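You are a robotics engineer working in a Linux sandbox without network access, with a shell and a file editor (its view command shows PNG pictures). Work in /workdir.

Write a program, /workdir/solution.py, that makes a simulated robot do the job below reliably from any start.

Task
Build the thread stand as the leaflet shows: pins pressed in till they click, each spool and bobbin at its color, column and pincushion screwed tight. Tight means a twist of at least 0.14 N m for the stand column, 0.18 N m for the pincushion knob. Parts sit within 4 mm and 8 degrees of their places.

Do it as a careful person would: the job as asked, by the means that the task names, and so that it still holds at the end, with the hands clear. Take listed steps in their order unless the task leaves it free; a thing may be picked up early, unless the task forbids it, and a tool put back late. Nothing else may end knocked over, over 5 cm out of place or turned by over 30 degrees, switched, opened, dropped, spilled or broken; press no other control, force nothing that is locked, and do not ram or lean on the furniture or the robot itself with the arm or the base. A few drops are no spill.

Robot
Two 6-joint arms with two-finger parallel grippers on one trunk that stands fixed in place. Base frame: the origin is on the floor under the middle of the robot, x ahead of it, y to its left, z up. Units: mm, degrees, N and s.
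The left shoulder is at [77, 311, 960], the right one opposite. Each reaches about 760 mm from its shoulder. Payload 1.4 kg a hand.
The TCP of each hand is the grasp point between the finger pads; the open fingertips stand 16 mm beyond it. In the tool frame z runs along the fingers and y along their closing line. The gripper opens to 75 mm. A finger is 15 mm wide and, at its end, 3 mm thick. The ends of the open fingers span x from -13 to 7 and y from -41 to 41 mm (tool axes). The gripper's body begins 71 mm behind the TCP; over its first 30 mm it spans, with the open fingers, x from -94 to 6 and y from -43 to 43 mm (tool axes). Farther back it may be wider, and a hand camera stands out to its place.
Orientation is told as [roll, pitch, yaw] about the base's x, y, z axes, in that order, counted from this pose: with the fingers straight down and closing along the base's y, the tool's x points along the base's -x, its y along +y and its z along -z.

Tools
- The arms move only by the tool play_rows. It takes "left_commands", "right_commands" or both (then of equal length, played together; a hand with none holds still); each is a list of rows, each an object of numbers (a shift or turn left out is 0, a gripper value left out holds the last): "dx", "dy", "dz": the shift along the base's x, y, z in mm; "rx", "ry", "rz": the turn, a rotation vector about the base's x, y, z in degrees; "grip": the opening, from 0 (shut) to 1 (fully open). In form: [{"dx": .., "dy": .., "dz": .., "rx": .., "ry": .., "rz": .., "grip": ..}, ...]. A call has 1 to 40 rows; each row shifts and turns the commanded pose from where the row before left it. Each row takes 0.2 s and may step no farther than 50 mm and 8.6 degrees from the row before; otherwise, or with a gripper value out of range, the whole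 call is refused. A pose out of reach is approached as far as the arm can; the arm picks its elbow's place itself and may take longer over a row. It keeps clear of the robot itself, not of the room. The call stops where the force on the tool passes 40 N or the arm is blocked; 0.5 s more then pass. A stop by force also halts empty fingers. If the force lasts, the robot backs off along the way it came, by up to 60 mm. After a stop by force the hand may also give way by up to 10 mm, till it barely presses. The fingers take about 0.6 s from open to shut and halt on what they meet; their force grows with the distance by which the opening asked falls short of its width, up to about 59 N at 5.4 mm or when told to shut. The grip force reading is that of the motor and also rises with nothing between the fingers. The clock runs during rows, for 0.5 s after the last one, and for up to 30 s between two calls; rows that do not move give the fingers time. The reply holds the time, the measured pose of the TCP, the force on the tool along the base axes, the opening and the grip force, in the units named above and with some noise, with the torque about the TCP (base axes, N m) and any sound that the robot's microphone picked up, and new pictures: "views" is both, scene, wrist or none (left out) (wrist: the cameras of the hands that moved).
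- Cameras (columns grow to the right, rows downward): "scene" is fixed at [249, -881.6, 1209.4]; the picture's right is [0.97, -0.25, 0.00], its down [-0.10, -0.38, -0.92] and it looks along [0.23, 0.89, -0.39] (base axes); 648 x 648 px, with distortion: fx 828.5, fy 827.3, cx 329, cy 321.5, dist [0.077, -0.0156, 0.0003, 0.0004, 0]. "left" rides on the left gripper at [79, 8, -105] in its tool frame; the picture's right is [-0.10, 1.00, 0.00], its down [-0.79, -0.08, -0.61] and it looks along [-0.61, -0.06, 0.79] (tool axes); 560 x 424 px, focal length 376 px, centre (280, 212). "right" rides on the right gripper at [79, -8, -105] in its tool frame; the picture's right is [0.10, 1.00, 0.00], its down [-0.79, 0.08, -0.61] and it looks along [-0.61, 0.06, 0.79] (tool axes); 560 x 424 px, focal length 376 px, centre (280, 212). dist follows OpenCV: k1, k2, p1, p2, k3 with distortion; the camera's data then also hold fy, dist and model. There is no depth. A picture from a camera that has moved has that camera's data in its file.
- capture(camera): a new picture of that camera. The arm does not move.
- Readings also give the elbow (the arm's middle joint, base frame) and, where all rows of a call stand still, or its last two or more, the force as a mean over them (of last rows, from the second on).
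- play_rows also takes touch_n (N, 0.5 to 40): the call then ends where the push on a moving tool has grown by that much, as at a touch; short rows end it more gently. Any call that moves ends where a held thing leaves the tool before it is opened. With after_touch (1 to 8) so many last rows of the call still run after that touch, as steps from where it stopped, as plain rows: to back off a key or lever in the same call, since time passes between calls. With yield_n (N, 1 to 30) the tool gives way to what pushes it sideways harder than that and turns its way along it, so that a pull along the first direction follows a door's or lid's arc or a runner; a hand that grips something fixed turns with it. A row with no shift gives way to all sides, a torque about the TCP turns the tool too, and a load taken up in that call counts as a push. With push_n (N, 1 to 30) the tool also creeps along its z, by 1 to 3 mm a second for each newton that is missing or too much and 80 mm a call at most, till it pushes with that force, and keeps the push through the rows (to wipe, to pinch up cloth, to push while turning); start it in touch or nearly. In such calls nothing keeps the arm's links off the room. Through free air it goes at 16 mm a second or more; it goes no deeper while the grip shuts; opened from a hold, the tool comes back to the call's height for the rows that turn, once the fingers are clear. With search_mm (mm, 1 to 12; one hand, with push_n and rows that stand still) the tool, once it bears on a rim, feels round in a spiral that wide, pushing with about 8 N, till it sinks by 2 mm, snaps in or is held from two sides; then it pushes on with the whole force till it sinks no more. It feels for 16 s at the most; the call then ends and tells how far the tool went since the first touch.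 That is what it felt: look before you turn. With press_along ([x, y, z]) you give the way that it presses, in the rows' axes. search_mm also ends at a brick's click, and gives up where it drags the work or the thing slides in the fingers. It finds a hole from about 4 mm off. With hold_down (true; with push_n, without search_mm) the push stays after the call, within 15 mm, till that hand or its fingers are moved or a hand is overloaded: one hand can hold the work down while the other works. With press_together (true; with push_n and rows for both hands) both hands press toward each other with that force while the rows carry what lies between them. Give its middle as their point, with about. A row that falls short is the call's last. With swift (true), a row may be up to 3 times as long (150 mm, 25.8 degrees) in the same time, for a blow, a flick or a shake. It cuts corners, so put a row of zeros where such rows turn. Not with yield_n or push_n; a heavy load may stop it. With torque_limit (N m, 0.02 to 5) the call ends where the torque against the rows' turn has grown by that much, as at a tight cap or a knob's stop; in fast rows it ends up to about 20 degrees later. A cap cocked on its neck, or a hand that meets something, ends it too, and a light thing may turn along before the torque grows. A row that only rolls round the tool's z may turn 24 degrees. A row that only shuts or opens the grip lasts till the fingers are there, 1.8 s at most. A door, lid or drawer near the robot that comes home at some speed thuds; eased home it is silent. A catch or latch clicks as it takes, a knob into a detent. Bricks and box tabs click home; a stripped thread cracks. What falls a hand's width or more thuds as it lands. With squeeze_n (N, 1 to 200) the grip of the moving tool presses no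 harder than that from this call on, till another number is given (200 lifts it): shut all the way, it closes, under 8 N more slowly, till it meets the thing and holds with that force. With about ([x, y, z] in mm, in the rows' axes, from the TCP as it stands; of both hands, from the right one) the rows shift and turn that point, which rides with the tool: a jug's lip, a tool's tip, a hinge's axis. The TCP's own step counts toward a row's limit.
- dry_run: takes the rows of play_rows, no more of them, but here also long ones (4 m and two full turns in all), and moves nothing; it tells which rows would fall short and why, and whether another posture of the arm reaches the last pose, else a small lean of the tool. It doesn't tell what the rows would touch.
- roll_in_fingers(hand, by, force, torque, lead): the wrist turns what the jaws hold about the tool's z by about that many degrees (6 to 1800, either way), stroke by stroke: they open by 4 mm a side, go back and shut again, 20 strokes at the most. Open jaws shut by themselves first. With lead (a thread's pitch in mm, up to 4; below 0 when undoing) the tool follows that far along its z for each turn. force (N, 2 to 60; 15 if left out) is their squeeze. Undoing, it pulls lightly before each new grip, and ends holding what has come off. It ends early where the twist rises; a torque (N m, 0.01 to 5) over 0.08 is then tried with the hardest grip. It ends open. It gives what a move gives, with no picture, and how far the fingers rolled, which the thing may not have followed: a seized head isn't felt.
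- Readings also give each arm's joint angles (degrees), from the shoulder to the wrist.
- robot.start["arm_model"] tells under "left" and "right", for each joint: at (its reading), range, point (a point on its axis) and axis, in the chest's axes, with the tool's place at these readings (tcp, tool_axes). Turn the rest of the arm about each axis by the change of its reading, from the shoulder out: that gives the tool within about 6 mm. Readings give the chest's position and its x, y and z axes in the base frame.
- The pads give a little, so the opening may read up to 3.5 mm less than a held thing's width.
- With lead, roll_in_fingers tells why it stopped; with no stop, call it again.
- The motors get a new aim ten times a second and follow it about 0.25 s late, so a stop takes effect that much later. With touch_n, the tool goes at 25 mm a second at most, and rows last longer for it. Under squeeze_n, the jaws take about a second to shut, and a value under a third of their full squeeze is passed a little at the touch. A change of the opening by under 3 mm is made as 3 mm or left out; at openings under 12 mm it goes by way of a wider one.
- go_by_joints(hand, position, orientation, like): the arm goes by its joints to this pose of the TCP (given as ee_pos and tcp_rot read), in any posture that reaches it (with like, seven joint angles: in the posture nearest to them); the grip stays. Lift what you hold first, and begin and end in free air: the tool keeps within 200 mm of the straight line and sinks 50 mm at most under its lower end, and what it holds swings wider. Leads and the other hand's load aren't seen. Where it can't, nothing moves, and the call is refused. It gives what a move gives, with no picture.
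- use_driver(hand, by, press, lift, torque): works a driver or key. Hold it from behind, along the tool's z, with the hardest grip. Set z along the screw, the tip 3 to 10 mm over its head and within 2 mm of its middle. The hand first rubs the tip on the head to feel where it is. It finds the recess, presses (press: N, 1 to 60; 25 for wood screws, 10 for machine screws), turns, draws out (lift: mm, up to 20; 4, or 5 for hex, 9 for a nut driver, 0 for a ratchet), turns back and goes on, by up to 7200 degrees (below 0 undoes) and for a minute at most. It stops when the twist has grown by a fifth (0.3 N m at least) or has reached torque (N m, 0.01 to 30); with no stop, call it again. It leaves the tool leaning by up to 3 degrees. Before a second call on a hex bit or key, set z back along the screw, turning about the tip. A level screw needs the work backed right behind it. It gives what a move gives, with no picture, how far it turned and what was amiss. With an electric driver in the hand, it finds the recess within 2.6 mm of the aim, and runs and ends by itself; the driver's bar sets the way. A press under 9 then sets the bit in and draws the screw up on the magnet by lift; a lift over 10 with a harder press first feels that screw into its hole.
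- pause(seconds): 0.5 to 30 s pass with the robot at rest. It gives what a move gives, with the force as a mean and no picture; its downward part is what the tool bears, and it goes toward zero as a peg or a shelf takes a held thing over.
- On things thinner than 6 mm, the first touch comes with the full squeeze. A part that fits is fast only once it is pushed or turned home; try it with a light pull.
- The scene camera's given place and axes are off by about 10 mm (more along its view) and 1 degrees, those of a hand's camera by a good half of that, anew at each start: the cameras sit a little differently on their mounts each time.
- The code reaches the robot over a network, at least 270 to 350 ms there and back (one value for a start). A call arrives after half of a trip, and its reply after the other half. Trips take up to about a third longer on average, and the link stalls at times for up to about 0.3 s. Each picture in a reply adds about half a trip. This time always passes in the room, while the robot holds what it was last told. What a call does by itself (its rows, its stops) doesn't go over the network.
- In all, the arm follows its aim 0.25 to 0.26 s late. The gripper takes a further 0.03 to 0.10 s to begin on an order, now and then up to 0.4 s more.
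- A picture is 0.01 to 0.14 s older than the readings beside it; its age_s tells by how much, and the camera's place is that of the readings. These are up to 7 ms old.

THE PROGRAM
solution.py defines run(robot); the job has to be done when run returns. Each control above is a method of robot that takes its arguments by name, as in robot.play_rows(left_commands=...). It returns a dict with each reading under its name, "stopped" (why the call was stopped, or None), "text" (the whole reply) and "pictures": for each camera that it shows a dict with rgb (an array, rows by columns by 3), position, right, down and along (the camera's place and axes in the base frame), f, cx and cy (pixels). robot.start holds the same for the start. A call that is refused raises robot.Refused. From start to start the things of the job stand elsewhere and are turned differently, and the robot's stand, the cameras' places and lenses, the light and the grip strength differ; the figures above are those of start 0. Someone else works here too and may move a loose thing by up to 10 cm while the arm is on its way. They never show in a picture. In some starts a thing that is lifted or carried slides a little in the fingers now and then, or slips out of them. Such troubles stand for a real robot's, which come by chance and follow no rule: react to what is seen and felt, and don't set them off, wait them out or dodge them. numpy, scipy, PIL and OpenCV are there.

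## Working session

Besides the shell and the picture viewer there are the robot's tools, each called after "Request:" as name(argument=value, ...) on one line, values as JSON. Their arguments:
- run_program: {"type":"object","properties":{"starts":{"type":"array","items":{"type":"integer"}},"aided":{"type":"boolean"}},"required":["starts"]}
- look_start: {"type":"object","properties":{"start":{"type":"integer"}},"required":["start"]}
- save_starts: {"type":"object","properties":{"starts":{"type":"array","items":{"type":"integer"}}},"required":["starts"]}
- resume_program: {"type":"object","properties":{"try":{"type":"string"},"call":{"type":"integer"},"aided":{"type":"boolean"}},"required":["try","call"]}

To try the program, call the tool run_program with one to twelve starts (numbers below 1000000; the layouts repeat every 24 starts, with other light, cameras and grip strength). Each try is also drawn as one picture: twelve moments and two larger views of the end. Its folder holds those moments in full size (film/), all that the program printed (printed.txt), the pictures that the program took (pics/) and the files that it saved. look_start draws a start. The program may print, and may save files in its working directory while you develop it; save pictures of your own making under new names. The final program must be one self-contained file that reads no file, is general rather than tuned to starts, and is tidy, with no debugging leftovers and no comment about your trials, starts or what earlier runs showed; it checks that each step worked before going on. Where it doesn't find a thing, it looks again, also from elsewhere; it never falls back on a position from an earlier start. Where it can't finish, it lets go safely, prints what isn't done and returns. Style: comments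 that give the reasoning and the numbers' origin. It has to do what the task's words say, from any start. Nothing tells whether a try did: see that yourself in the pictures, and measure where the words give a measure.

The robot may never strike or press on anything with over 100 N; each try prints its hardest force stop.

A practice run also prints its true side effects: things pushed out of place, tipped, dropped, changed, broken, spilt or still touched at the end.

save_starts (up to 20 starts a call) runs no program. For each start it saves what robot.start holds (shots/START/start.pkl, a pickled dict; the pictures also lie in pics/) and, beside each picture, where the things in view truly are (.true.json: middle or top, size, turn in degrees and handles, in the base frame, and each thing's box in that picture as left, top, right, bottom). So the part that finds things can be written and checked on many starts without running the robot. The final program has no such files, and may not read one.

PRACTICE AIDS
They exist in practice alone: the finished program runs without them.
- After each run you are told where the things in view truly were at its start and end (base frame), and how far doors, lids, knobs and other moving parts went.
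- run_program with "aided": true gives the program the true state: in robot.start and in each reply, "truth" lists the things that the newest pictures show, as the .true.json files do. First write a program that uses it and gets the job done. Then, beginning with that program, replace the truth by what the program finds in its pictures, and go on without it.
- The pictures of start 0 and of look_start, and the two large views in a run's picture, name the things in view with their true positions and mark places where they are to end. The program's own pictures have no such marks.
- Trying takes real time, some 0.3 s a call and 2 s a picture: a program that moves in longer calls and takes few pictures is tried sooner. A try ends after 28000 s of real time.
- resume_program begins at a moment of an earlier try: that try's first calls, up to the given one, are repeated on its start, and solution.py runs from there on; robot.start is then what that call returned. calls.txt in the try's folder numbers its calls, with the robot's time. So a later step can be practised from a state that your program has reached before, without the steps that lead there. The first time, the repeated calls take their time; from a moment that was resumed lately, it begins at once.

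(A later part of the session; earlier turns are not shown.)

```bash
cd /workdir && cat src/70_table.py src/75_plan.py
```

```text
# ---------------------------------------------------------------------------
# The table and what is on it. Pictures laid onto a level agree on a material
# only where it truly is at that height; shapes are then tried at such spots.
# ---------------------------------------------------------------------------

MAP_X, MAP_Y = np.meshgrid(*(corner + CELL * np.arange(size) for corner, size in zip(MAP_CORNER, MAP_SIZE)))
# The pins stand in a rack, with their feet 4 mm over its board.
RACK_FLOOR, RACK_TOP = 762.0, 778.0
# The tilts (degrees) at which the tapered parts rest on level ground.
FLAT_TILTS = {THIMBLE: (0, 94, 180), CUSHION: (0, 65, 87, 107)}
# For each shape: the tilts that it can rest at, its tell-tale material, and the
# levels at which that shows. A bobbin may also lean on a board's edge.
SIGNS = {DISH: [((0, 180), TEAL, (761,))],
         CUSHION: [(FLAT_TILTS[CUSHION], PINK, (765, 778, 791))],
         COLUMN: [((0,), WOOD, (800, 825, 845)), ((90,), WOOD, (758, 770))],
         PIN: [((0,), WARM_SPOT, (800, 810, 820, 830)), ((90,), WARM_SPOT, (753,)),
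               ((90,), WARM_SPOT, (761,))],
         THIMBLE: [((0, 180), GREY_SPOT, (779,)), (FLAT_TILTS[THIMBLE], GREY_SPOT, (759, 767))]}
SIGNS.update({SPOOLS[name]: [((0, 90), colour, (764, 772))] for name, colour in COLOURS.items()})
SIGNS.update({BOBBINS[name]: [((0, 35, 90), colour, (760,))] for name, colour in COLOURS.items()})


def votes(views, material, levels):
    """For each cell of the map, the share of the pictures that show a material; near ones count more."""
    hits, seen = 0.0, 0.25 * len(levels)
    for view in views:
        weight = np.minimum(1, 350 / np.sqrt((MAP_X - view.eye[0]) ** 2 + (MAP_Y - view.eye[1]) ** 2
                                             + (TABLE - view.eye[2]) ** 2)) ** 3
        for z in levels:
            labels = from_above(view, z)
            hits += weight * (labels & material > 0) * (labels & HIDDEN == 0)
            seen += weight * (labels & HIDDEN == 0)
    return (hits / seen).astype(np.float32)


def cell_of(points):
    """Row and column on the map."""
    cells = np.clip((points[..., :2] - MAP_CORNER) / CELL + 0.5, 0, np.array(MAP_SIZE) - 1).astype(int)
    return cells[..., 1], cells[..., 0]


def cells_from(p):
    return np.hypot(MAP_X - p[0], MAP_Y - p[1])


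def opened(mask, cells):
    """A mask without what is narrower than so many cells."""
    return cv2.morphologyEx(mask.astype(np.uint8), cv2.MORPH_OPEN, np.ones((cells, cells), np.uint8))


def rectangles(mask, least_area):
    """A mask of the rectangles round the larger blobs of another."""
    filled = np.zeros(mask.shape, np.uint8)
    for outline in cv2.findContours(mask, cv2.RETR_EXTERNAL, cv2.CHAIN_APPROX_NONE)[0]:
        if cv2.contourArea(outline) * CELL ** 2 > least_area:
            cv2.fillConvexPoly(filled, np.round(cv2.boxPoints(cv2.minAreaRect(outline))).astype(np.int32), 1)
    return filled > 0


def room_in(mask):
    """How far (mm) each cell is from the nearest one outside a mask."""
    return CELL * cv2.distanceTransform(mask.astype(np.uint8), cv2.DIST_L2, 5).clip(0, 1000)


def resting(shape, place, ground, tilt=0.0, bearing=0.0):
    return Thing(shape, at_height(place, ground + shape.rest_height(tilt)), rot_z(bearing) @ rot_y(tilt))


def merit(thing):
    """Edges found speak for a fit, and those that should be there but are not against it."""
    return thing.evidence - 0.3 * thing.in_sight


class Table:
    """The ground, the base with what has been fitted to it, and the parts that lie loose."""

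    def __init__(self, base, views):
        fixed = [Thing(STUD, at_height(UP, (BASE.height + STUD.height) / 2), np.eye(3)),
                 Thing(PEG, at_height(SITES["peg"], (BASE.height + PEG.height) / 2), np.eye(3))]
        self.base, self.loose, self.rack = Thing(BaseShape(fixed), base.p, base.R), [], []
        off_base = cells_from(base.p) > BASE.radius + 9
        # A board is about 245 by 185 mm.
        wood = (votes(views, BOARD, (BOARD_TOP,)) > 0.55) & off_base
        boards = rectangles(opened(wood, 4), 15000)
        self.level = np.where(boards, BOARD_TOP, TABLE)
        self.relief = cv2.dilate(self.level, np.ones((3, 3), np.uint8))
        # The top is the hull of the pale area round the base and the boards. Its front edge is
        # where that area mostly ends before the base, since the floor may be pale in places.
        pale = opened(votes(views, PALE, (TABLE,)) > 0.8, 9)
        blobs = cv2.connectedComponents(pale | (room_in(off_base & ~boards) < 12).astype(np.uint8))[1]
        area = (blobs == blobs[cell_of(base.p)]).astype(np.uint8)
        front = np.median(MAP_X[0, area[abs(MAP_Y[:, 0] - base.p[1]) < 200].argmax(1)])
        self.top = (cv2.fillConvexPoly(area, cv2.convexHull(cv2.findNonZero(area)), 1) > 0) & (MAP_X > front)
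        self.inland = room_in(self.top)
        # Bare ground shows neither the boards' little pegs nor anything else.
        self.bare = np.where(boards, wood, pale > 0) & self.top
        # The leaflet's easel stands behind all this and leans back.
        self.easel = max(base.p[0] + BASE.radius + 8, MAP_X[boards].max(initial=0) + 25)

    def take(self, thing):
        """A part leaves the table. The column leaves a little peg behind, and the pins their rack,
        which is 28 mm wide and ends 17 mm beyond them."""
        self.loose = [other for other in self.loose if other is not thing]
        if thing.shape is COLUMN and thing.axis[2] > 0.9:
            self.relief[cells_from(thing.p) < 7] = BOARD_TOP + 12
        if thing.shape is PIN and abs(thing.axis[2]) > 0.9:
            for other in [site for site in self.rack if 30 < apart(site, thing.p) < 160]:
                (x, y, _), (dx, dy, _) = (thing.p + other) / 2, unit(at_height(thing.p - other, 0))
                along, across = (MAP_X - x) * dx + (MAP_Y - y) * dy, (MAP_X - x) * dy - (MAP_Y - y) * dx
                self.relief[(abs(along) < apart(thing.p, other) / 2 + 17) & (abs(across) < 14)] = RACK_TOP
            self.rack.append(thing.p)

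    def fitted(self):
        return [part.carried(self.base.p, self.base.R) for part in self.base.shape.parts]

    def things(self):
        return [self.base] + self.fitted() + self.loose

    # -- Room for the hand

    def on_base(self, points):
        return ((points[:, :2] - self.base.p[:2]) ** 2).sum(1) < (BASE.radius + 3) ** 2

    def ground_under(self, points):
        return np.where(self.on_base(points), BASE_TOP + DISC_RISE, self.relief[cell_of(points)])

    def headroom(self, points):
        """How far points are over the ground, and off the easel and the robot's own stand."""
        x, _, z = points.T
        # The stand's slab reaches to x = 160 and z = 890; the arms refuse to come much nearer to the shoulders.
        return min((z - self.ground_under(points)).min(), (self.easel + 0.45 * (z - TABLE) - x).min() + 25,
                   np.maximum(x - 190, z - 920).min(), np.maximum(x - 155, z - 1035).min())

    def elbow_room(self, p, R, opening, things, enough=12.0):
        """How far the hand is from some things, or `enough` if it is at least that."""
        if not things:
            return enough
        middles = hand_distance((np.array([thing.p for thing in things]) - p) @ R, opening)
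        near = [thing.surface() for thing, gap in zip(things, middles) if gap < thing.shape.size + enough]
        return min(enough, hand_distance((np.vstack(near) - p) @ R, opening).min()) if near else enough

    # -- Finding things

    def grounds(self, place, shape=None, tilt=0.0):
        """The heights that a thing may rest on near a place. A pin stands only in its rack."""
        if shape is PIN and math.sin(tilt) < 0.1:
            return [RACK_FLOOR]
        ring = place + 15 * np.array([heading(a) for a in np.arange(8) * 45 * DEG])
        return np.unique(np.where(self.on_base(ring), BASE_TOP, self.level[cell_of(ring)])).tolist()

    def spots(self, size, material, levels, views, count):
        """Where the pictures agree on a blob of a material, known things aside.

        Blobs count by their flatter curvature, so that edges do not; those far from the boards count less.
        """
        share = votes(views, material, levels)
        for thing in self.things():
            for z in levels:
                share[thing.distance(np.dstack([MAP_X, MAP_Y, np.full(MAP_X.shape, z)])) < 4] = 0
        spread = max(0.6 * size, 3) / CELL
        share = cv2.GaussianBlur(share, (0, 0), spread)
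        xx, yy, xy = (cv2.Sobel(share, -1, *order) / 4 for order in ((2, 0), (0, 2), (1, 1)))
        score = -spread ** 2 * ((xx + yy) / 2 + np.hypot((xx - yy) / 2, xy)) * self.top
        score /= 1 + (room_in(self.level == TABLE) / 150) ** 2
        spots = []
        while len(spots) < count and score.max() > 0.008:
            cell = np.unravel_index(score.argmax(), score.shape)
            spots.append(np.array([MAP_X[cell], MAP_Y[cell], np.mean(levels)]))
            score[cells_from(spots[-1]) < max(size, 10) + 6] = 0
        return spots

    def hides(self, p, eye):
        """Whether a known thing stands between a point and an eye."""
        return any(thing.covers(p[None], eye)[0] and thing.distance(p) > 3 for thing in self.things())

    def plausible(self, thing, others=()):
        """Whether a thing is on the table, and not where a known thing is."""
        return self.inland[cell_of(thing.p)] > 9 and all(other.distance(thing.p) > 0.6 * thing.shape.radius + 2
                                                         for other in [*self.things(), *others])

    def recognise(self, shape, tilts, spot, views):
        """The pose of a shape near a spot that best explains the nearest pictures of it."""
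        views = [view for view in views
                 if not view.labels_at(view.project(spot)) & HIDDEN and not self.hides(spot, view.eye)]
        views = sorted(views, key=lambda view: norm(view.eye - spot))[:6]
        if not views:
            return None
        others = [thing for thing in self.things() if apart(thing.p, spot) < 200]
        guesses = []
        for tilt in np.array(sorted(tilts)) * DEG:
            upright = math.sin(tilt) < 0.1
            # A long part has to be tried in finer steps.
            bearings = np.arange(0, 1 if upright else 180 if shape.reversible and tilt > 80 * DEG else 360,
                                 6 if shape in (PIN, COLUMN) else 22.5) * DEG
            span = 8 + (shape.radius if upright else shape.size) * 0.5
            tried = [search(resting(shape, spot, ground, tilt, bearing), views[:4], (span, span), others=others)
                     for ground in self.grounds(spot, shape, tilt) for bearing in bearings]
            guesses += sorted(tried, key=lambda thing: -thing.evidence)[:3]
        fits = [fit(guess, views, (4, 4, 2), (8, 8, 12), (5, 4, 3, 2), others=others) for guess in guesses]
        return max(fits, key=merit)

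    def candidates(self, shape, views, count=5, undisturbed=False):
        """Where the pictures may show a shape that is not known yet, the likeliest first."""
        fits = [self.recognise(shape, tilts, spot, views)
                for tilts, material, levels in SIGNS[shape][:1 if undisturbed and shape in (PIN, COLUMN) else None]
                for spot in self.spots(shape.size if tilts == (90,) else shape.radius, material, levels, views, count)]
        found = []
        for thing in sorted(filter(None, fits), key=merit, reverse=True):
            if thing.support > 0.3 and self.plausible(thing, found):
                found.append(thing)
        return found


# ---------------------------------------------------------------------------
# Planning: how to hold a part, where to set it down between, and how to get there
# ---------------------------------------------------------------------------

# For each shape: the heights over its foot at which it can be gripped, with its widths there;
# how far from the TCP toward the fingers' ends that may be; and how much it may lean when
# it is set down (degrees; less than half of what would tip it over).
GRIPS = {COLUMN: ({88: 24.8, 62: 20.6}, (0, 8), 0), PIN: ({61: 5.0, 45: 5.0}, (0,), 0),
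         THIMBLE: ({13: 17.0}, (5, 10, 12), 15), DISH: ({10.5: 4.0}, (11,), 0),
         CUSHION: ({26: 43.0}, (3, 9), 8), STUD: ({8: 7.8}, (10, 12), 0)}
GRIPS.update({shape: ({34: 27.0, 25: 27.0}, (0, 7), 13) for shape in SPOOLS.values()})
GRIPS.update({shape: ({7.5: 20.0}, (10, 12), 25) for shape in BOBBINS.values()})
# Open fingers leave this much on each side of a part.
GAP = 7.0
# With the TCP this high, the fingers pass over a spool or the pincushion that has been moved unseen.
OVERHEAD = 835.0


class Grasp:
    """The hand's pose in a part's frame. It leans by `lean`, camera side down."""

    def __init__(self, shape, lean, height, depth, side=0.0):
        widths = GRIPS[shape][0]
        self.lean, self.width = lean, widths.get(height, 0.0)
        self.opening = self.width + 2 * GAP
        # The fingers widen toward their backs, which have to clear the dish's wall, or the rack behind the thimble.
        self.pad = np.array([-3.0 if shape in (DISH, THIMBLE) else 0.0, 0.0, depth])
        self.R = tool_rotation(0, lean)
        self.p = np.array([0.0, side, height - shape.height / 2]) - self.R @ self.pad
        self.cost = 0.04 * depth + 0.3 * (height != max(widths))

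    def hand(self, thing, rise=0.0):
        return thing.p + thing.R @ self.p + rise * UP, thing.R @ self.R

    def part(self, shape):
        """The part in the tool frame."""
        return Thing(shape, -self.p @ self.R, self.R.T)

    def as_seen(self, held):
        """This grasp as it has turned out, from the part's pose in the tool frame."""
        grasp = copy.copy(self)
        grasp.p, grasp.R = -held.p @ held.R, held.R.T
        return grasp


@functools.lru_cache(None)
def grasps_of(shape):
    """All grasps that leave the part itself free. The dish is too wide, so its wall is taken."""
    def depths(lean):
        # A lying pin is so low that only the fingers' lowest corners reach past its middle.
        if shape is PIN and abs(math.sin(lean)) > 0.65:
            return [FINGER_APEX[2] - (PIN.radius - 6 * abs(math.cos(lean))) / abs(math.sin(lean))]
        return GRIPS[shape][1]

    grasps = [Grasp(shape, lean, *rest) for lean in np.arange(-174, 181, 6) * DEG
              for rest in itertools.product(GRIPS[shape][0], depths(lean), (-37.0, 37.0) if shape is DISH else (0.0,))]
    return [grasp for grasp in grasps if hand_distance((shape.surface - grasp.p) @ grasp.R, grasp.opening).min() > 1]


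class Hold:
    """An arm that grips a thing; the thing's frame is spun about its axis to face the hand.
    The hand comes from, and leaves to, `rise` mm straight above."""

    def __init__(self, arm, grasp, thing, rise, cost):
        self.arm, self.grasp, self.thing, self.rise, self.cost = arm, grasp, thing, rise, cost


class Seat:
< truncated lines 284-311 >
...ray([-math.sin(21 * DEG), 0, math.cos(21 * DEG)])
    for azimuth, tilt, roll in itertools.product(azimuths, tilts, rolls):
        R = tool_rotation(outward + azimuth * DEG, tilt * DEG, roll * DEG)
        eyes = [target - R @ ray * distance for distance in distances]
        yield [(q, eye) for eye in eyes if (q := arm.joints_for(eye - R @ arm.lens()[0], R)) is not None]


class Planner:
    def __init__(self, arms, table):
        self.arms, self.table = arms, table

    # -- Holds

    def cost(self, arm, grasp, thing, rise, obstacles):
        """What speaks against a hand's way down to a thing, or None if it cannot be done."""
        p, R = grasp.hand(thing)
        # Fingers may come very near the ground, since touching it does no harm. The body may not.
        corners = p + hand_corners(grasp.opening) @ R.T
        low = min(self.table.headroom(corners[:40]), self.table.headroom(corners[40:]) - 4)
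        if low < (-1.5 if thing.shape is PIN else 0):
            return None
        down = arm.joints_for(p, R)
        up = None if down is None else arm.joints_for(p + rise * UP, R)
        if up is None:
            return None
        room = 12.0
        for height in np.linspace(0, rise, int(rise / 25) + 2):
            room = min(room, self.table.elbow_room(p + height * UP, R, grasp.opening, obstacles))
            if room < 3:
                return None
        # A finger that comes down 3 mm off should not land on the rack or on a board's edge either.
        astray = (corners[:24, None] + [(3, 0, 0), (-3, 0, 0), (0, 3, 0), (0, -3, 0)]).reshape(-1, 3)
        return (max(strain(down), strain(up)) + 4 * (1 - room / 12) ** 2 + 0.6 * max(0, 1 - low / 3)
                + 1.5 * (self.table.headroom(astray) < -2)
                + self.blindness(arm, p + 0.5 * rise * UP, R, thing.p, obstacles))

    def blindness(self, arm, p, R, target, obstacles):
        """Grows with the share of a target's surroundings that other things hide from the camera."""
        points = target + np.array([(0, 0, 0), (0, 0, 18), (9, 0, 9), (-9, 0, 9), (0, 9, 9), (0, -9, 9)])
        eye, hidden = p + R @ arm.lens()[0], np.zeros(6, bool)
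        for thing in obstacles:
            if 30 < apart(thing.p, target) < 170 and thing.shape is not PIN:
                hidden |= thing.covers(points, eye)
        return 3 * hidden.mean()

    def obstacles(self, thing):
        return [other for other in self.table.fitted() + self.table.loose
                if apart(other.p, thing.p) < 330 and (other.shape is not thing.shape or norm(other.p - thing.p) > 1)]

    def hold(self, arm, grasp, thing, rise=None, leans=(0.0,)):
        """The best way for an arm to hold a thing by a grasp, or None.

        With leans, the thing rests on its rim instead, to be set down so.
        """
        obstacles, best = self.obstacles(thing), None
        tilt = angle(thing.axis, UP)
        outward = math.atan2(*(thing.p - arm.root)[1::-1])
        bearing = math.atan2(*thing.axis[1::-1]) if math.sin(tilt) > 0.02 else outward
        frames, spins = [rot_z(bearing) @ rot_y(tilt)], np.arange(-180, 180, 12) * DEG
        if thing.shape.reversible and tilt > 45 * DEG:
            frames.append(frames[0] @ rot_x(math.pi))
        if math.sin(tilt) > 0.85:
            # The fingers close about level on a lying part.
            spins = spins[abs(np.sin(spins)) < 0.42]
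        top = thing.p[2] + thing.shape.rest_height(math.pi - tilt)
        for frame, lean, spin in itertools.product(frames, leans, spins):
            R = frame @ rot_z(spin) @ rot_y(lean)
            if R[2] @ grasp.R[:, 2] > -0.25:
                continue
            spun = Thing(thing.shape, thing.p, R)
            spun.p[2] += thing.shape.rest_height(angle(spun.axis, UP)) - thing.shape.rest_height(tilt)
            # The fingers' ends are 16 mm beyond the TCP, and start 12 mm over the thing.
            height = rise or max(28, top + 28 - grasp.hand(spun)[0][2])
            cost = self.cost(arm, grasp, spun, height, obstacles)
            if cost is not None and (best is None or cost + 3 * abs(lean) < best.cost):
                best = Hold(arm, grasp, spun, height, cost + 3 * abs(lean))
        return best

    def seated(self, arm, grasp, seat):
        """A hold of a part at its seat. The camera best sees both with a lean near 20 degrees;
        beyond 36 it looks too flatly along the base."""
        if not -13 * DEG < grasp.lean < 70 * DEG:
            return None
        hold = self.hold(arm, grasp, seat.on(self.table.base), rise=seat.entry - seat.foot + 25)
        if hold:
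            # The picture ends 8 degrees from the tool's z, so a long part's foot may leave it.
            x, _, z = grasp.part(seat.shape).at(0) - arm.lens()[0]
            hold.cost += max(15 - math.atan2(-x, z) / DEG, 0) ** 2 / 9
            hold.cost += ((grasp.lean / DEG - 20) / 22) ** 2 + (max(grasp.lean / DEG - 36, 0) / 8) ** 2
        return hold

    # -- Routes

    def free_places(self, arm, thing, count):
        """Places on bare, level ground that an arm reaches with ease, well off other things."""
        room = np.minimum(room_in(self.table.bare & (self.table.relief == self.table.level)), self.table.inland - 25)
        for other in self.table.things():
            if other is not thing:
                room = np.minimum(room, cells_from(other.p) - (other.shape.size if other.axis[2] < 0.9
                                                               else other.shape.radius) - 12)
        need = thing.shape.size + 4
        score = np.minimum(room - need, 25) - 0.25 * abs(cells_from(arm.root) - 375) - 0.02 * cells_from(thing.p)
        score[room < need] = -np.inf
        places = []
        while len(places) < count and score.max() > -np.inf:
            cell = np.unravel_index(score.argmax(), score.shape)
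            places.append(np.array([MAP_X[cell], MAP_Y[cell], self.table.level[cell]]))
            score[cells_from(places[-1]) < 90] = -np.inf
        return places

    def route(self, thing, seats):
        """The first move on the best way of a thing to one of some seats: (pick, put, seat).

        If no one grasp serves both ends, the thing is set down between, upright or lying
        another way round, and the seat is None.
        """
        # One move more is worth this much, where 1 is a slight drawback. A pin is hard to pick up once it lies.
        shape, detour = thing.shape, 12 if thing.shape is PIN else 3
        leans = tuple(np.unique(np.array([-1, 0, 1]) * GRIPS[shape][2] * DEG))
        pick = functools.lru_cache(None)(self.hold)
        put = functools.lru_cache(None)(functools.partial(self.hold, leans=leans))
        seated = functools.lru_cache(None)(self.seated)

        def moves(start, finish, end):
            """The cheapest move from a start to an end, in a list that is empty if there is none."""
            found = [(first.cost + last.cost + grasp.cost, first, last, end)
                     for arm in self.arms if apart(start.p, arm.root) < 720 for grasp in grasps_of(shape)
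                     if (first := pick(arm, grasp, start)) and (last := finish(arm, grasp, end))]
            return sorted(found, key=lambda move: move[0])[:1]

        places = [place for arm in self.arms for place in self.free_places(arm, thing, 3)]
        places.sort(key=lambda place: apart(place, thing.p))
        upright = [resting(shape, place, place[2]) for place in places if shape is not PIN]
        tilt = {THIMBLE: 94, CUSHION: 65}.get(shape, 90) * DEG
        lying = [resting(shape, place, place[2], tilt, bearing * DEG) for place in places[:3] if shape is not DISH
                 for bearing in range(0, 180 if shape.reversible else 360, 30)]

        @functools.lru_cache(None)
        def best(start, detours):
            """(cost, pick, put, seat) of the cheapest way found with so many detours at most."""
            # The hardest seat comes first, since each part that is fitted is in the way of the next.
            ways = sorted((move for seat in seats for move in moves(start, seated, seat)), key=lambda way: -way[0])[:1]
            for rest in (upright + lying) * (detours > 0):
                if ways and ways[0][0] < (detour + 1.5) * (1 if rest.axis[2] > 0.9 and len(ways) == 1 else 2):
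                    break
                for cost, first, last, _ in moves(start, put, rest) if rest is not start else ():
                    if onward := best(rest, detours - 1):
                        ways = sorted(ways + [(cost + detour + onward[0], first, last, None)], key=lambda way: way[0])
            return ways[0] if ways else None

        way = best(thing, 1) or best(thing, 2)
        if way is None:
            raise Trouble(f"there is no way to bring the {shape.name} to its place")
        return way[1:]

    def stroke(self, arm, thing):
        """The hold that begins an arm's longest clockwise turn of an upright thing, and that angle."""
        obstacles, best = self.obstacles(thing), (-np.inf, None, 0.0)
        outward = math.atan2(*(thing.p - arm.root)[1::-1])
        step = 6 * DEG
        for grasp in grasps_of(thing.shape):
            if not 5 * DEG < grasp.lean < 50 * DEG or grasp.width < 24:
                continue
            run = []
            for spin in outward + np.arange(-20, 21) * step:
                spun = Thing(thing.shape, thing.p, rot_z(spin))
                cost = self.cost(arm, grasp, spun, 12, obstacles)
                run = [] if cost is None or cost > 2.2 else run + [cost]
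                # A steep hand turns the part with its roll joint, which keeps the axis steadiest.
                sweep = min(len(run) - 1, 22) * step
                worth = sweep - 0.8 * grasp.lean - 0.3 * grasp.cost - 0.2 * np.mean(run[-23:] or [0])
                if sweep > 0 and worth > best[0] and self.cost(arm, grasp, spun, 45, obstacles) is not None:
                    best = (worth, Hold(arm, grasp, spun, 45, -worth), sweep)
        return best[1:]

    def nearer_base(self):
        """The handiest place to which the base can slide straight over bare table."""
        table, base = self.table, self.table.base
        room = room_in(table.relief == TABLE)
        for thing in table.loose:
            room = np.minimum(room, cells_from(thing.p) - thing.shape.size)
        # Both arms work best at about 430 mm; a part 30 mm off the rim leaves room for fingers.
        cost = (sum(np.maximum(cells_from(arm.root) - 430, 0) ** 2 for arm in self.arms) / 2) ** 0.5
        cost += 0.1 * cells_from(base.p) + np.maximum(BASE.radius + 30 - room, 0)
        cost[(table.inland < BASE.radius + 25) | (room < BASE.radius + 5)] = np.inf
        for index in np.argsort(cost, axis=None)[:4000:3]:
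            place = np.array([MAP_X.flat[index], MAP_Y.flat[index], base.p[2]])
            way = np.linspace(base.p, place, 30)
            if cost.flat[index] < np.inf and room[cell_of(way)].min() > min(BASE.radius + 4, room[cell_of(base.p)] - 1):
                return place
        return base.p

    # -- Ways through the air

    def leeway(self, arm, q, opening, held=None):
        """How far the hand and what it holds are from everything, up to 25 mm."""
        p, R = arm.pose_at(q)
        things = self.table.fitted() + self.table.loose
        room = min(self.table.headroom(p + hand_corners(round(opening)) @ R.T),
                   self.table.elbow_room(p, R, opening, things, 25))
        if held is not None:
            held = held.carried(p, R)
            points = held.surface()[::3]
            room = min([room, self.table.headroom(points)]
                       + [thing.distance(points).min() for thing in things
                          if norm(thing.p - held.p) < thing.shape.size + held.shape.size + 25])
        return room

    def way(self, arm, goal, held=None):
        """A line of joint angles to a goal, raised as far as it takes to pass over things."""
        def raised(q):
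            """(lift, joint angles) over an end: by the shoulder, which swings the hand outward, or straight up."""
            steps = [(lift, -lift * DEG * np.eye(6)[1]) for lift in (0, 3, 7, 12, 20, 30)]
            # A degree of the shoulder gives about 8 mm.
            steps += [(lift, np.linalg.solve(jacobian(q), 8 * lift * np.eye(6)[2])) for lift in (8, 16, 28)]
            limits = np.minimum(q, JOINT_LOW), np.maximum(q, JOINT_HIGH)
            return [(lift, np.clip(q + step, *limits)) for lift, step in steps]

        start, best = arm.q, (-np.inf, None)
        ends = [(arm.pose_at(q)[0], self.leeway(arm, q, arm.opening, held)) for q in (start, goal)]
        for first, last in sorted(itertools.product(raised(start), raised(goal)), key=lambda pair: pair[0][0] + pair[1][0]):
            corners = np.array([start, first[1], last[1], goal])
            # A curve like the one that the lagging arm makes of these corners.
            s = np.linspace(0, 1, int(abs(np.diff(corners, axis=0)).max(1).sum() / (2 * DEG)) + 4)[:, None]
            curve = np.hstack([(1 - s) ** 3, 3 * s * (1 - s) ** 2, 3 * s * s * (1 - s), s ** 3]) @ corners
            slack = np.inf
            for q in curve[1:-1]:
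                # Near its ends the way is as tight and as low as they are.
                here = arm.pose_at(q)[0]
                need = min([22] + [room - 2 + 0.2 * norm(here - p) for p, room in ends])
                floor = min([OVERHEAD] + [p[2] - 3 + 0.3 * apart(here, p) for p, _ in ends])
                slack = min(slack, self.leeway(arm, q, arm.opening, held) - need, max(here[2] - floor, -1))
                if slack < best[0]:
                    break
            if slack >= 0:
                return curve
            if slack > best[0]:
                best = (slack, curve)
        if best[0] < -12:
            raise Trouble(f"the {arm.side} arm finds no free way")
        return best[1]

    def viewpoint(self, arm, target, earlier=(), nearest=170):
        """Joint angles for a near, free look at a target, from another side than earlier views."""
        def cost(option):
            q, eye = option
            sides = [angle(eye - target, view.eye - target) for view in earlier]
            return (norm(eye - target) / 60 + strain(q) + 0.4 * norm(q - arm.q)
                    + 4 * max(0, 1 - min(sides, default=1) / (45 * DEG))
                    + 2 * self.blindness(arm, *arm.pose_at(q), target, self.table.things()))

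        def free(option):
            q = option[0]
            return arm.pose_at(q)[0][2] > OVERHEAD and self.leeway(arm, q, arm.opening, arm.held) > 22

        options = [next(filter(free, distances), None)
                   for distances in aims(arm, target, nearest + np.array([0, 20, 40, 70, 120, 190, 270]),
                                         range(-75, 76, 15), (-12, 0, 15, 30, 45), (0,))]
        if not any(options):
            raise Trouble(f"the {arm.side} arm cannot look there")
        return min(filter(None, options), key=cost)[0]
```

```bash
cd /workdir && sed -n 68,100p src/75_plan.py; cat src/80_look.py
```

```text
class Seat:
    """A part's place on the base: the site, the height of its foot there, and the height
    at which that foot meets the hole or spike that takes it."""

    def __init__(self, shape, site, foot, entry):
        self.shape, self.site, self.foot, self.entry = shape, site, foot, entry

    def part(self):
        """The seated part in the base's frame."""
        middle = self.foot + self.shape.height / 2 - (BASE_TOP - BASE.height / 2)
        return Thing(self.shape, at_height(self.site, middle), np.eye(3))

    def on(self, base):
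        return self.part().carried(base.p, base.R)


def strain(q):
    """Grows as joints near the ends of their ranges, where no room is left to correct.
    A nearly stretched elbow runs out of reach long before that."""
    slack = np.minimum(q - JOINT_LOW, JOINT_HIGH - q)
    return (1.5 * (np.maximum(1 - slack / (12 * DEG), 0) ** 2).sum() + 0.15 * q[4] ** 2 + 0.08 * q[5] ** 2
            + 2.5 * max(1 - (q[2] - JOINT_LOW[2]) / (30 * DEG), 0) ** 2)


def aims(arm, target, distances, azimuths, tilts, rolls):
    """For each way to turn the hand (degrees), its (joint angles, eye) that see a target from these distances."""
    outward = math.atan2(*(target - arm.root)[1::-1])
    # The fingers leave the picture free between 8 and 31 degrees from the tool's z.
    ray = np.array([-math.sin(21 * DEG), 0, math.cos(21 * DEG)])
    for azimuth, tilt, roll in itertools.product(azimuths, tilts, rolls):
        R = tool_rotation(outward + azimuth * DEG, tilt * DEG, roll * DEG)


# ---------------------------------------------------------------------------
# Looking
# ---------------------------------------------------------------------------

# Poses of the left hand (x, y, z, azimuth, tilt), mirrored for the right one. They pass well
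# over the tallest loose part, and together they see that half of the table from all sides.
HOME = (270, 440, 975, 0, 0)
OVERVIEWS = [(280, 400, 980, -30, 15), (400, 400, 920, 60, 15), (400, 300, 980, 60, 15),
             (340, 300, 980, 30, 15), (460, 200, 920, -30, 15), (280, 200, 980, 30, 15),
             (280, 100, 980, 30, 15), (230, 100, 980, 0, 15)]
# The order of the search: what is easily told comes first and is not mistaken for the rest.
PARTS = [DISH, COLUMN, CUSHION, *SPOOLS.values(), *BOBBINS.values(), *[PIN] * len(COLOURS), THIMBLE]


def posture(arm, x, y, z, azimuth, tilt):
    return arm.joints_for(np.array([x, y * arm.sign, z], float),
                          tool_rotation(azimuth * arm.sign * DEG, tilt * DEG), spare=4 * DEG)


class Eyes:
    """Moves the hands' cameras about and keeps the table's model true."""

    def __init__(self, robot):
        self.arms = [Arm(robot, side) for side in ("left", "right")]
        self.table = self.planner = None
        self.base_lost = False

    # -- Getting about. One arm works at a time, and the other waits at home.

    def travel(self, arm, goal, **options):
        if goal is None:
            raise Trouble(f"the {arm.side} arm does not reach that far")
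        way = self.planner.way(arm, goal, arm.held) if self.planner else [arm.q, goal]
        arm.follow(paced(way, 170 if arm.held else 250), **options)

    def park(self, arm):
        if abs(arm.q - posture(arm, *HOME)).max() > 6 * DEG:
            self.travel(arm, posture(arm, *HOME))

    def go(self, arm, goal):
        """Bring an arm to a posture and return what it sees from there."""
        for other in self.arms:
            if other is not arm:
                self.park(other)
        self.travel(arm, goal, views="wrist")
        return arm.view()

    def nearest_arm(self, place):
        return min(self.arms, key=lambda arm: apart(arm.root, place))

    def look_at(self, arm, target, count, nearest=170):
        views = []
        for _ in range(count):
            views.append(self.go(arm, self.planner.viewpoint(arm, target, views, nearest)))
        return views

    def overview(self, arm):
        goals = [posture(arm, *pose) for pose in OVERVIEWS]
        return [self.go(arm, goal) for goal in goals
                if goal is not None and (not self.planner or self.planner.leeway(arm, goal, arm.opening) > 22)]

    # -- The first survey

    def survey(self):
        """Calibrate the arms on the base, then map the table and the parts on it."""
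        calibration, views = Calibration(self.arms), []
        self.table = self.planner = None
        for arm in self.arms:
            self.park(arm)
        for arm in self.arms:
            arm.grip(FULL_OPENING)
            seen = self.overview(arm)
            calibration.add_fingers(seen)
            views += seen
        calibration.solve()
        for view in views:
            view.place()
            calibration.add(view)
        for arm in self.arms * 3:
            if sum(view.arm is arm for view, *_ in calibration.sightings) < 6 or len(views) < 28:
                calibration.solve()
                views += self.circle_base(arm, calibration, views)
        # A sound fit leaves less than the noise that was allowed for.
        if len(calibration.sightings) < 10 or calibration.solve() > 2.5:
            raise Trouble("the arms could not be calibrated on the base")
        for view in views:
            view.place()
        self.table = Table(calibration.base, views)
        self.planner = Planner(self.arms, self.table)
        self.list_parts(views)
        # The pins are too thin to be sure of from afar, and the hands are to work between them.
        pins = [thing.p for thing in self.table.loose if thing.shape is PIN]
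        if pins:
            rack = np.median(pins, axis=0)
            self.list_parts(views + self.look_at(self.nearest_arm(rack), rack, 3, 270))

    def list_parts(self, views):
        self.table.loose = []
        for shape in dict.fromkeys(PARTS):
            count = PARTS.count(shape)
            self.table.loose += self.table.candidates(shape, views, count + 5, undisturbed=True)[:count]

    def circle_base(self, arm, calibration, views):
        """Six looks at the base in postures as unlike as can be, which tells the joints' errors apart."""
        rough = calibration.base or next(filter(None, map(spot_base, views)), None)
        if rough is None:
            raise Trouble("the base is nowhere to be seen")
        target, options = at_height(rough.p, BASE_TOP), []
        for distances in aims(arm, target, range(260, 460, 30), range(-45, 46, 15), (0, 15, 30, 45),
                              (-45, -20, 0, 20, 45)):
            options += [(q, eye) for q, eye in distances if min(arm.pose_at(q)[0][2], eye[2] - 10) > 905][:1]
        used = [view.motors for view in views if view.arm is arm and norm(view.eye - target) < 470] + [arm.q]
        goals, seen = [], []
        for _ in range(min(6, len(options))):
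            goals.append(max(options, key=lambda option: min(norm(option[0] - q) for q in used + goals)
                             / norm(option[1] - target))[0])
        while goals:
            seen.append(self.go(arm, goals.pop(int(np.argmin([norm(q - arm.q) for q in goals])))))
            calibration.add(seen[-1])
        return seen

    # -- Keeping track of the base and the parts

    def sight_base(self, view):
        """The base's pose as this very picture shows it, which the table's model then follows."""
        base, others = self.table.base, list(self.table.loose)
        if view.arm.held:
            others.append(view.arm.held.carried(*view.tool))
        others = [thing for thing in others if apart(thing.p, base.p) < 200]

        def fitted(guess):
            return fit(guess, [view], (4, 4, 1.5), (0.4, 0.4, 5), (6, 4, 3, 2), others=others)

        seen = fitted(search(base, [view], (7, 7), others=others))
        if seen.support < 0.55:
            # It has been turned or moved.
            tried = [search(Thing(base.shape, rough.p, rot_z(yaw * DEG)), [view], (22, 22), others=others)
                     for rough in filter(None, (base, spot_base(view))) for yaw in range(0, 360, 8)]
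            seen = max([seen, *map(fitted, sorted(tried, key=lambda thing: -thing.evidence)[:4])], key=merit)
        # Where it was expected, a small piece of it will do.
        self.base_lost = seen.support < 0.38 or seen.evidence < (20 if apart(seen.p, base.p) < 8 else 40)
        if self.base_lost:
            raise Trouble("the base is not where it was")
        self.table.base = Thing(base.shape, at_height(seen.p, base.p[2]), rot_z(math.atan2(*seen.R[1::-1, 0])))
        return seen

    def find_base(self):
        for arm, nearest in itertools.product(sorted(self.arms, key=lambda arm: not arm.held), (280, 380)):
            try:
                return self.sight_base(self.look_at(arm, at_height(self.table.base.p, BASE_TOP), 1, nearest)[0])
            except Trouble:
                continue
        raise Trouble("the base was lost from sight")

    def refit(self, thing, views):
        """A resting part after new looks at it; its support tells whether it is still there."""
        others = [other for other in self.table.things() if apart(other.p, thing.p) < 200
                  and (other.shape is not thing.shape or apart(other.p, thing.p) > 4)]
        start = search(thing, views, (6, 6), others=others)
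        return fit(thing, views, (3, 3, 1), (0.7, 0.7, 4), others=others, start=start)

    def inspect(self, guess):
        """Look at a supposed part from two sides. Returns it, or None, and the pictures."""
        table, shape = self.table, guess.shape
        if guess not in table.loose:
            table.loose.append(guess)
        views = self.look_at(self.nearest_arm(guess.p), guess.p, 2)
        table.loose.remove(guess)
        for index, neighbour in enumerate(table.loose):
            if apart(neighbour.p, guess.p) < 120 and (seen := self.refit(neighbour, views)).support > 0.55:
                table.loose[index] = seen if seen.evidence > 25 else neighbour
        thing = table.recognise(shape, {tilt for tilts, *_ in SIGNS[shape] for tilt in tilts}, guess.p, views)
        if thing is None or thing.support < 0.45 or thing.evidence < 25 or not table.plausible(thing):
            return None, views
        # A part that nearly stands or lies flat on the ground does so exactly.
        tilt = angle(thing.axis, UP)
        flat = min(np.array(FLAT_TILTS.get(shape, (0, 90, 180))) * DEG, key=lambda flat: abs(flat - tilt))
        if (off := abs(tilt - flat)) < 12 * DEG:
            flat = 0.0 if shape.reversible and flat > 100 * DEG else flat
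            rests = [resting(shape, thing.p, ground, flat, math.atan2(*thing.axis[1::-1]))
                     for ground in table.grounds(thing.p, shape, flat)]
            rest = min(rests, key=lambda rest: abs(rest.p[2] - thing.p[2]))
            seen = self.refit(rest, views)
            if abs(rest.p[2] - thing.p[2]) < 6 and (off < 6 * DEG or seen.support > 0.85 * thing.support):
                thing = seen
        table.loose.append(thing)
        return thing, views

    def find(self, shape):
        """A loose part of a shape and close pictures of it. If it is not where it was, the
        search goes round that place and then over the whole table."""
        known = sorted((thing for thing in self.table.loose if thing.shape is shape),
                       key=lambda thing: apart(thing.p, self.table.base.p))

        def guesses():
            yield from known
            for place in [thing.p for thing in known[:1]] + [self.table.base.p]:
                yield from self.table.candidates(shape, self.look_at(self.nearest_arm(place), place, 4, 270))[:2]
            views = [view for arm in self.arms for view in self.overview(arm)]
            yield from self.table.candidates(shape, views, 10)[:5]

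        for guess in guesses():
            thing, views = self.inspect(guess)
            if thing:
                return thing, views
        raise Trouble(f"the {shape.name} is nowhere to be seen")
```

```bash
cd /workdir && cat src/85_handle.py
```

```text
# ---------------------------------------------------------------------------
# Handling: picking up, carrying, setting down
# ---------------------------------------------------------------------------

# The fingers' squeeze (N; 200 lifts the limit). Plastic parts need little, while the
# smooth thimble would swing between the pads.
SQUEEZES, LIGHT_SQUEEZE = {PIN: 200, COLUMN: 200, CUSHION: 200, STUD: 200, THIMBLE: 35}, 18
# How far a picture may shift (mm) and turn (degrees) a held part from where it was gripped: across the
# camera's sight, sideways and along it. A pin is too thin to show its distance or its lean along the
# sight, and the thimble mirrors the fingers, so these are left as they were picked up.
FREEDOMS = {PIN: ((1, 0.5, 0.05), (1, 0.1, 1)), THIMBLE: ((1, 0.05, 0.05), (0.1, 0.1, 0.1))}
USUAL_FREEDOM = ((1.2, 0.6, 1), (2, 2, 2))


def hand_for(held, R, target, rise=0.0):
    """The pose, turned as little as can be from R, that brings a held part to a target."""
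    R = swing(R @ held.axis, target.axis) @ R
    return target.p + rise * UP - R @ held.p, R


class Hands(Eyes):
    def __init__(self, robot):
        super().__init__(robot)
        # The grasp in use, how the part sat in it when that was last known well, and whether by touch.
        self.grasp, self.gripped, self.felt = None, None, False

    def hover(self, arm, p, R, point, gap=6, within=0.7, tries=10):
        """Bring a point of the hand a gap short of a pose, on the way that the shoulder alone
        would take it down. Returns whether the hand had to move."""
        slopes = jacobian(arm.q)
        down = unit(slopes[:3, 1] + cross(slopes[3:, 1], R @ point))
        p = p + gap * down / down[2]
        off = arm.settle(p, R, within, point, loose=down, tries=0)
        if off < 1.25 * within:
            return False
        if off > 3:
            arm.line(p, R, 25, free=False)
        arm.settle(p, R, within, point, loose=down, tries=tries)
        return True

    def reach(self, hold, thing, views=()):
        """Lower the open fingers round a thing, checking on the way that it is still there."""
        arm, grasp = hold.arm, hold.grasp
        arm.grip(grasp.opening)
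        views = [view for view in views if view.arm is arm]
        views.append(self.go(arm, arm.joints_for(*grasp.hand(hold.thing, hold.rise))))
        spun = hold.thing
        for rise in (7, 0):
            if self.refit(spun, views[-1:]).support < 0.35:
                raise Trouble(f"the {thing.shape.name} is not where it was")
            spun = self.refit(spun, views)
            if rise:
                arm.line(*grasp.hand(spun, rise), 50, views="wrist")
                views.append(arm.view())
        if thing.shape is PIN and abs(thing.axis[2]) < 0.5:
            # A lying pin is caught only by fingers that touch the ground.
            self.hover(arm, *grasp.hand(spun), grasp.pad, within=1.4)
            arm.sink(10, 1.5)
        else:
            arm.line(*grasp.hand(spun), 20)
            arm.settle(*grasp.hand(spun), within=1.6, point=grasp.pad, tries=6)
        return spun

    def close(self, arm, grasp, shape):
        arm.grip(0, squeeze_n=SQUEEZES.get(shape, LIGHT_SQUEEZE))
        # The pads give by up to 3.5 mm.
        if not max(grasp.width - 4.5, 0.8) < arm.opening < grasp.width + 2.5:
            arm.grip(grasp.opening)
            raise Trouble(f"the fingers did not close on the {shape.name}")

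    def pick(self, hold, thing, views):
        arm, grasp = hold.arm, hold.grasp
        spun = self.reach(hold, thing, views)
        held = spun.relative(*arm.pose())
        self.close(arm, grasp, thing.shape)
        # Closing centres the part between the pads and squares it with them.
        planned = grasp.part(thing.shape)
        held.p[1] = planned.p[1]
        held.R = swing(held.axis, held.axis * [1, 0, 1]) @ held.R
        arm.held, self.gripped, self.grasp, self.felt = held, held, grasp, False
        self.table.take(thing)
        p, R = arm.pose()
        arm.line(p + hold.rise * UP, R, 35, free=False, views="wrist")
        self.sight_held(arm.view(), carried=True)

    def has_dropped(self, arm):
        return arm.opening < max(self.grasp.width - 6, 0.8)

    def sight_held(self, view, carried=False):
        """Bring the held part's pose in the tool frame up to date with a picture, and return it.

        One picture tells little of its distance, so that stays near what was known before.
        After a carry, or if it fits badly, it may have slid down or tipped.
        """
        arm, (p, R) = view.arm, view.tool
        guess, pivot = self.gripped.carried(p, R), p + R @ self.grasp.pad
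        if self.has_dropped(arm):
            raise Trouble(f"the {guess.shape.name} has slipped out of the fingers")
        shifts, turns = FREEDOMS.get(guess.shape, USUAL_FREEDOM)
        sight = unit(guess.at(0) - view.eye)
        upward = unit(cross(R[:, 1], sight))
        frame = np.c_[upward, cross(sight, upward), sight]

        def fitted(thing, start=None):
            if self.felt:
                return fit(thing, [view], (*shifts[:2], 0.05), turns, (6, 4, 3, 2), frame, pivot=thing.at(0), start=start)
            return fit(thing, [view], shifts, turns, (6, 4, 3, 2), frame, pivot=pivot, start=start)

        def slid(thing):
            """The thing slid to where its foot's outline fits clearly better, if there is such a place."""
            outline, slides = thing.outline(view), np.outer(np.arange(-28, 21) / 2, UP)
            foot = (outline[0] - thing.at(0)) @ thing.axis < 4
            scores = view.match([column[foot] for column in outline],
                                view.project(thing.at(0) + slides) - view.project(thing.at(0))).sum(0) / max(foot.sum(), 1)
            clearly = scores.max() > max(0.35, scores[26:31].max() + 0.2)
            return thing.carried(slides[scores.argmax()], np.eye(3)) if clearly else thing

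        seen = steady = fitted(guess, arm.held.carried(p, R))
        if carried and (lower := slid(steady)) is not steady:
            seen = max(fitted(lower), steady, key=lambda thing: thing.support - 0.05 * (thing is steady))
        if seen.support < (0.35 if guess.shape in FREEDOMS else 0.5):
            # It swings freely about the line between the pads, and rocks a little across it.
            tipped = [slid(guess.relative(pivot, np.eye(3)).carried(pivot, turn(R @ [rock, tilt, 0] * DEG)))
                      for tilt in range(-42, 43, 6) for rock in (-6, -3, 0, 3, 6)]
            tipped.sort(key=lambda thing: -view.agreement(thing.outline(view)))
            seen = max([seen, *map(fitted, tipped[:8])], key=lambda thing: thing.support + 0.15 * (thing is seen))
        if seen.support > 0.3:
            arm.held = seen.relative(p, R)
            if seen is not steady:
                self.gripped, self.felt = arm.held, False
        elif carried:
            raise Trouble(f"the {guess.shape.name} does not show between the fingers")
        return arm.held

    def carry(self, hold):
        """Bring the held part over its destination. Returns the hand's turn there and its picture."""
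        arm = hold.arm
        planned = self.grasp.part(arm.held.shape)
        if norm(arm.held.p - planned.p) > 4 or angle(arm.held.axis, planned.axis) > 4 * DEG:
            hold = self.planner.hold(arm, self.grasp.as_seen(arm.held), hold.thing, hold.rise)
            if hold is None:
                raise Trouble(f"the {arm.held.shape.name} sits too badly in the fingers")
        p, R = hand_for(arm.held, hold.grasp.hand(hold.thing)[1], hold.thing, hold.rise)
        return hold, R, self.go(arm, arm.joints_for(p, R, spare=3 * DEG))

    def let_go(self, arm, rise):
        arm.relax()
        arm.grip(self.grasp.opening)
        arm.held = None
        self.withdraw(arm, rise)

    def withdraw(self, arm, rise):
        """Go straight up as far as the arm reaches, and the rest by the shoulder."""
        (p, R), straight = arm.pose(), rise
        while straight > 5 and arm.joints_for(p + straight * UP, R, spare=3 * DEG) is None:
            straight -= 5
        if straight > 5:
            arm.line(p + straight * UP, R, 50, views="wrist")
        if straight < rise:
            arm.rise(rise - straight)

    def put(self, hold):
        """Set the held part down on bare ground."""
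        arm, bare = hold.arm, self.table.bare
        # Something may have been moved there, so the place is not tried again unless this goes well.
        self.table.bare = bare & (cells_from(hold.thing.p) > 45)
        hold, R, view = self.carry(hold)
        # A part that the picture does not show is still set down, by what was known of it.
        with contextlib.suppress(Trouble):
            self.sight_held(view, carried=True)
        held, rest = arm.held, hold.thing
        if self.has_dropped(arm):
            raise Trouble(f"the {held.shape.name} has slipped out of the fingers")
        arm.line(*hand_for(held, R, rest, 5), 35, free=False)
        arm.sink(held.carried(*arm.pose()).p[2] - rest.p[2] + 1.5, 2.5)
        left = held.carried(*arm.pose())
        # Less than this may be the part's own slide in the fingers.
        if left.p[2] > rest.p[2] + 15:
            raise Trouble(f"something is in the way of the {held.shape.name}")
        self.table.bare = bare
        # A part that leans on its rim rights itself.
        self.table.loose.append(left if left.axis[2] < 0.7 else resting(left.shape, left.at(0), self.table.grounds(left.p)[-1]))
        self.let_go(arm, hold.rise)

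    def put_aside(self, arm):
        """Set the held part down in any way that the grasp allows. A pin that is stood up will topple."""
        grasp, thing = self.grasp.as_seen(arm.held), arm.held.carried(*arm.pose())
        tilts = (90 * DEG, 0) if thing.shape is PIN else (0, 90 * DEG)
        for tilt, place in itertools.product((*tilts, angle(thing.axis, UP)), self.planner.free_places(arm, thing, 8)):
            holds = [self.planner.hold(arm, grasp, resting(thing.shape, place, place[2], tilt, bearing * DEG))
                     for bearing in range(0, 360 if tilt else 1, 45)]
            if any(holds):
                self.grasp = grasp
                return self.put(min(filter(None, holds), key=lambda hold: hold.cost))
        raise Trouble(f"there is no room to set the {thing.shape.name} down")

    def recover(self):
        """After trouble: get the hands clear, and find out where things are."""
        for arm in self.arms:
            if arm.held and self.has_dropped(arm):
                # It has fallen, most likely not far from here.
                self.table.loose.append(resting(arm.held.shape, arm.pose()[0], TABLE))
                arm.held = None
            for _ in range(4):
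                if self.planner.leeway(arm, arm.q, arm.opening, arm.held) < 10:
                    (self.let_go if self.grasp and not arm.held else self.withdraw)(arm, 30)
        if self.base_lost:
            self.find_base()
```

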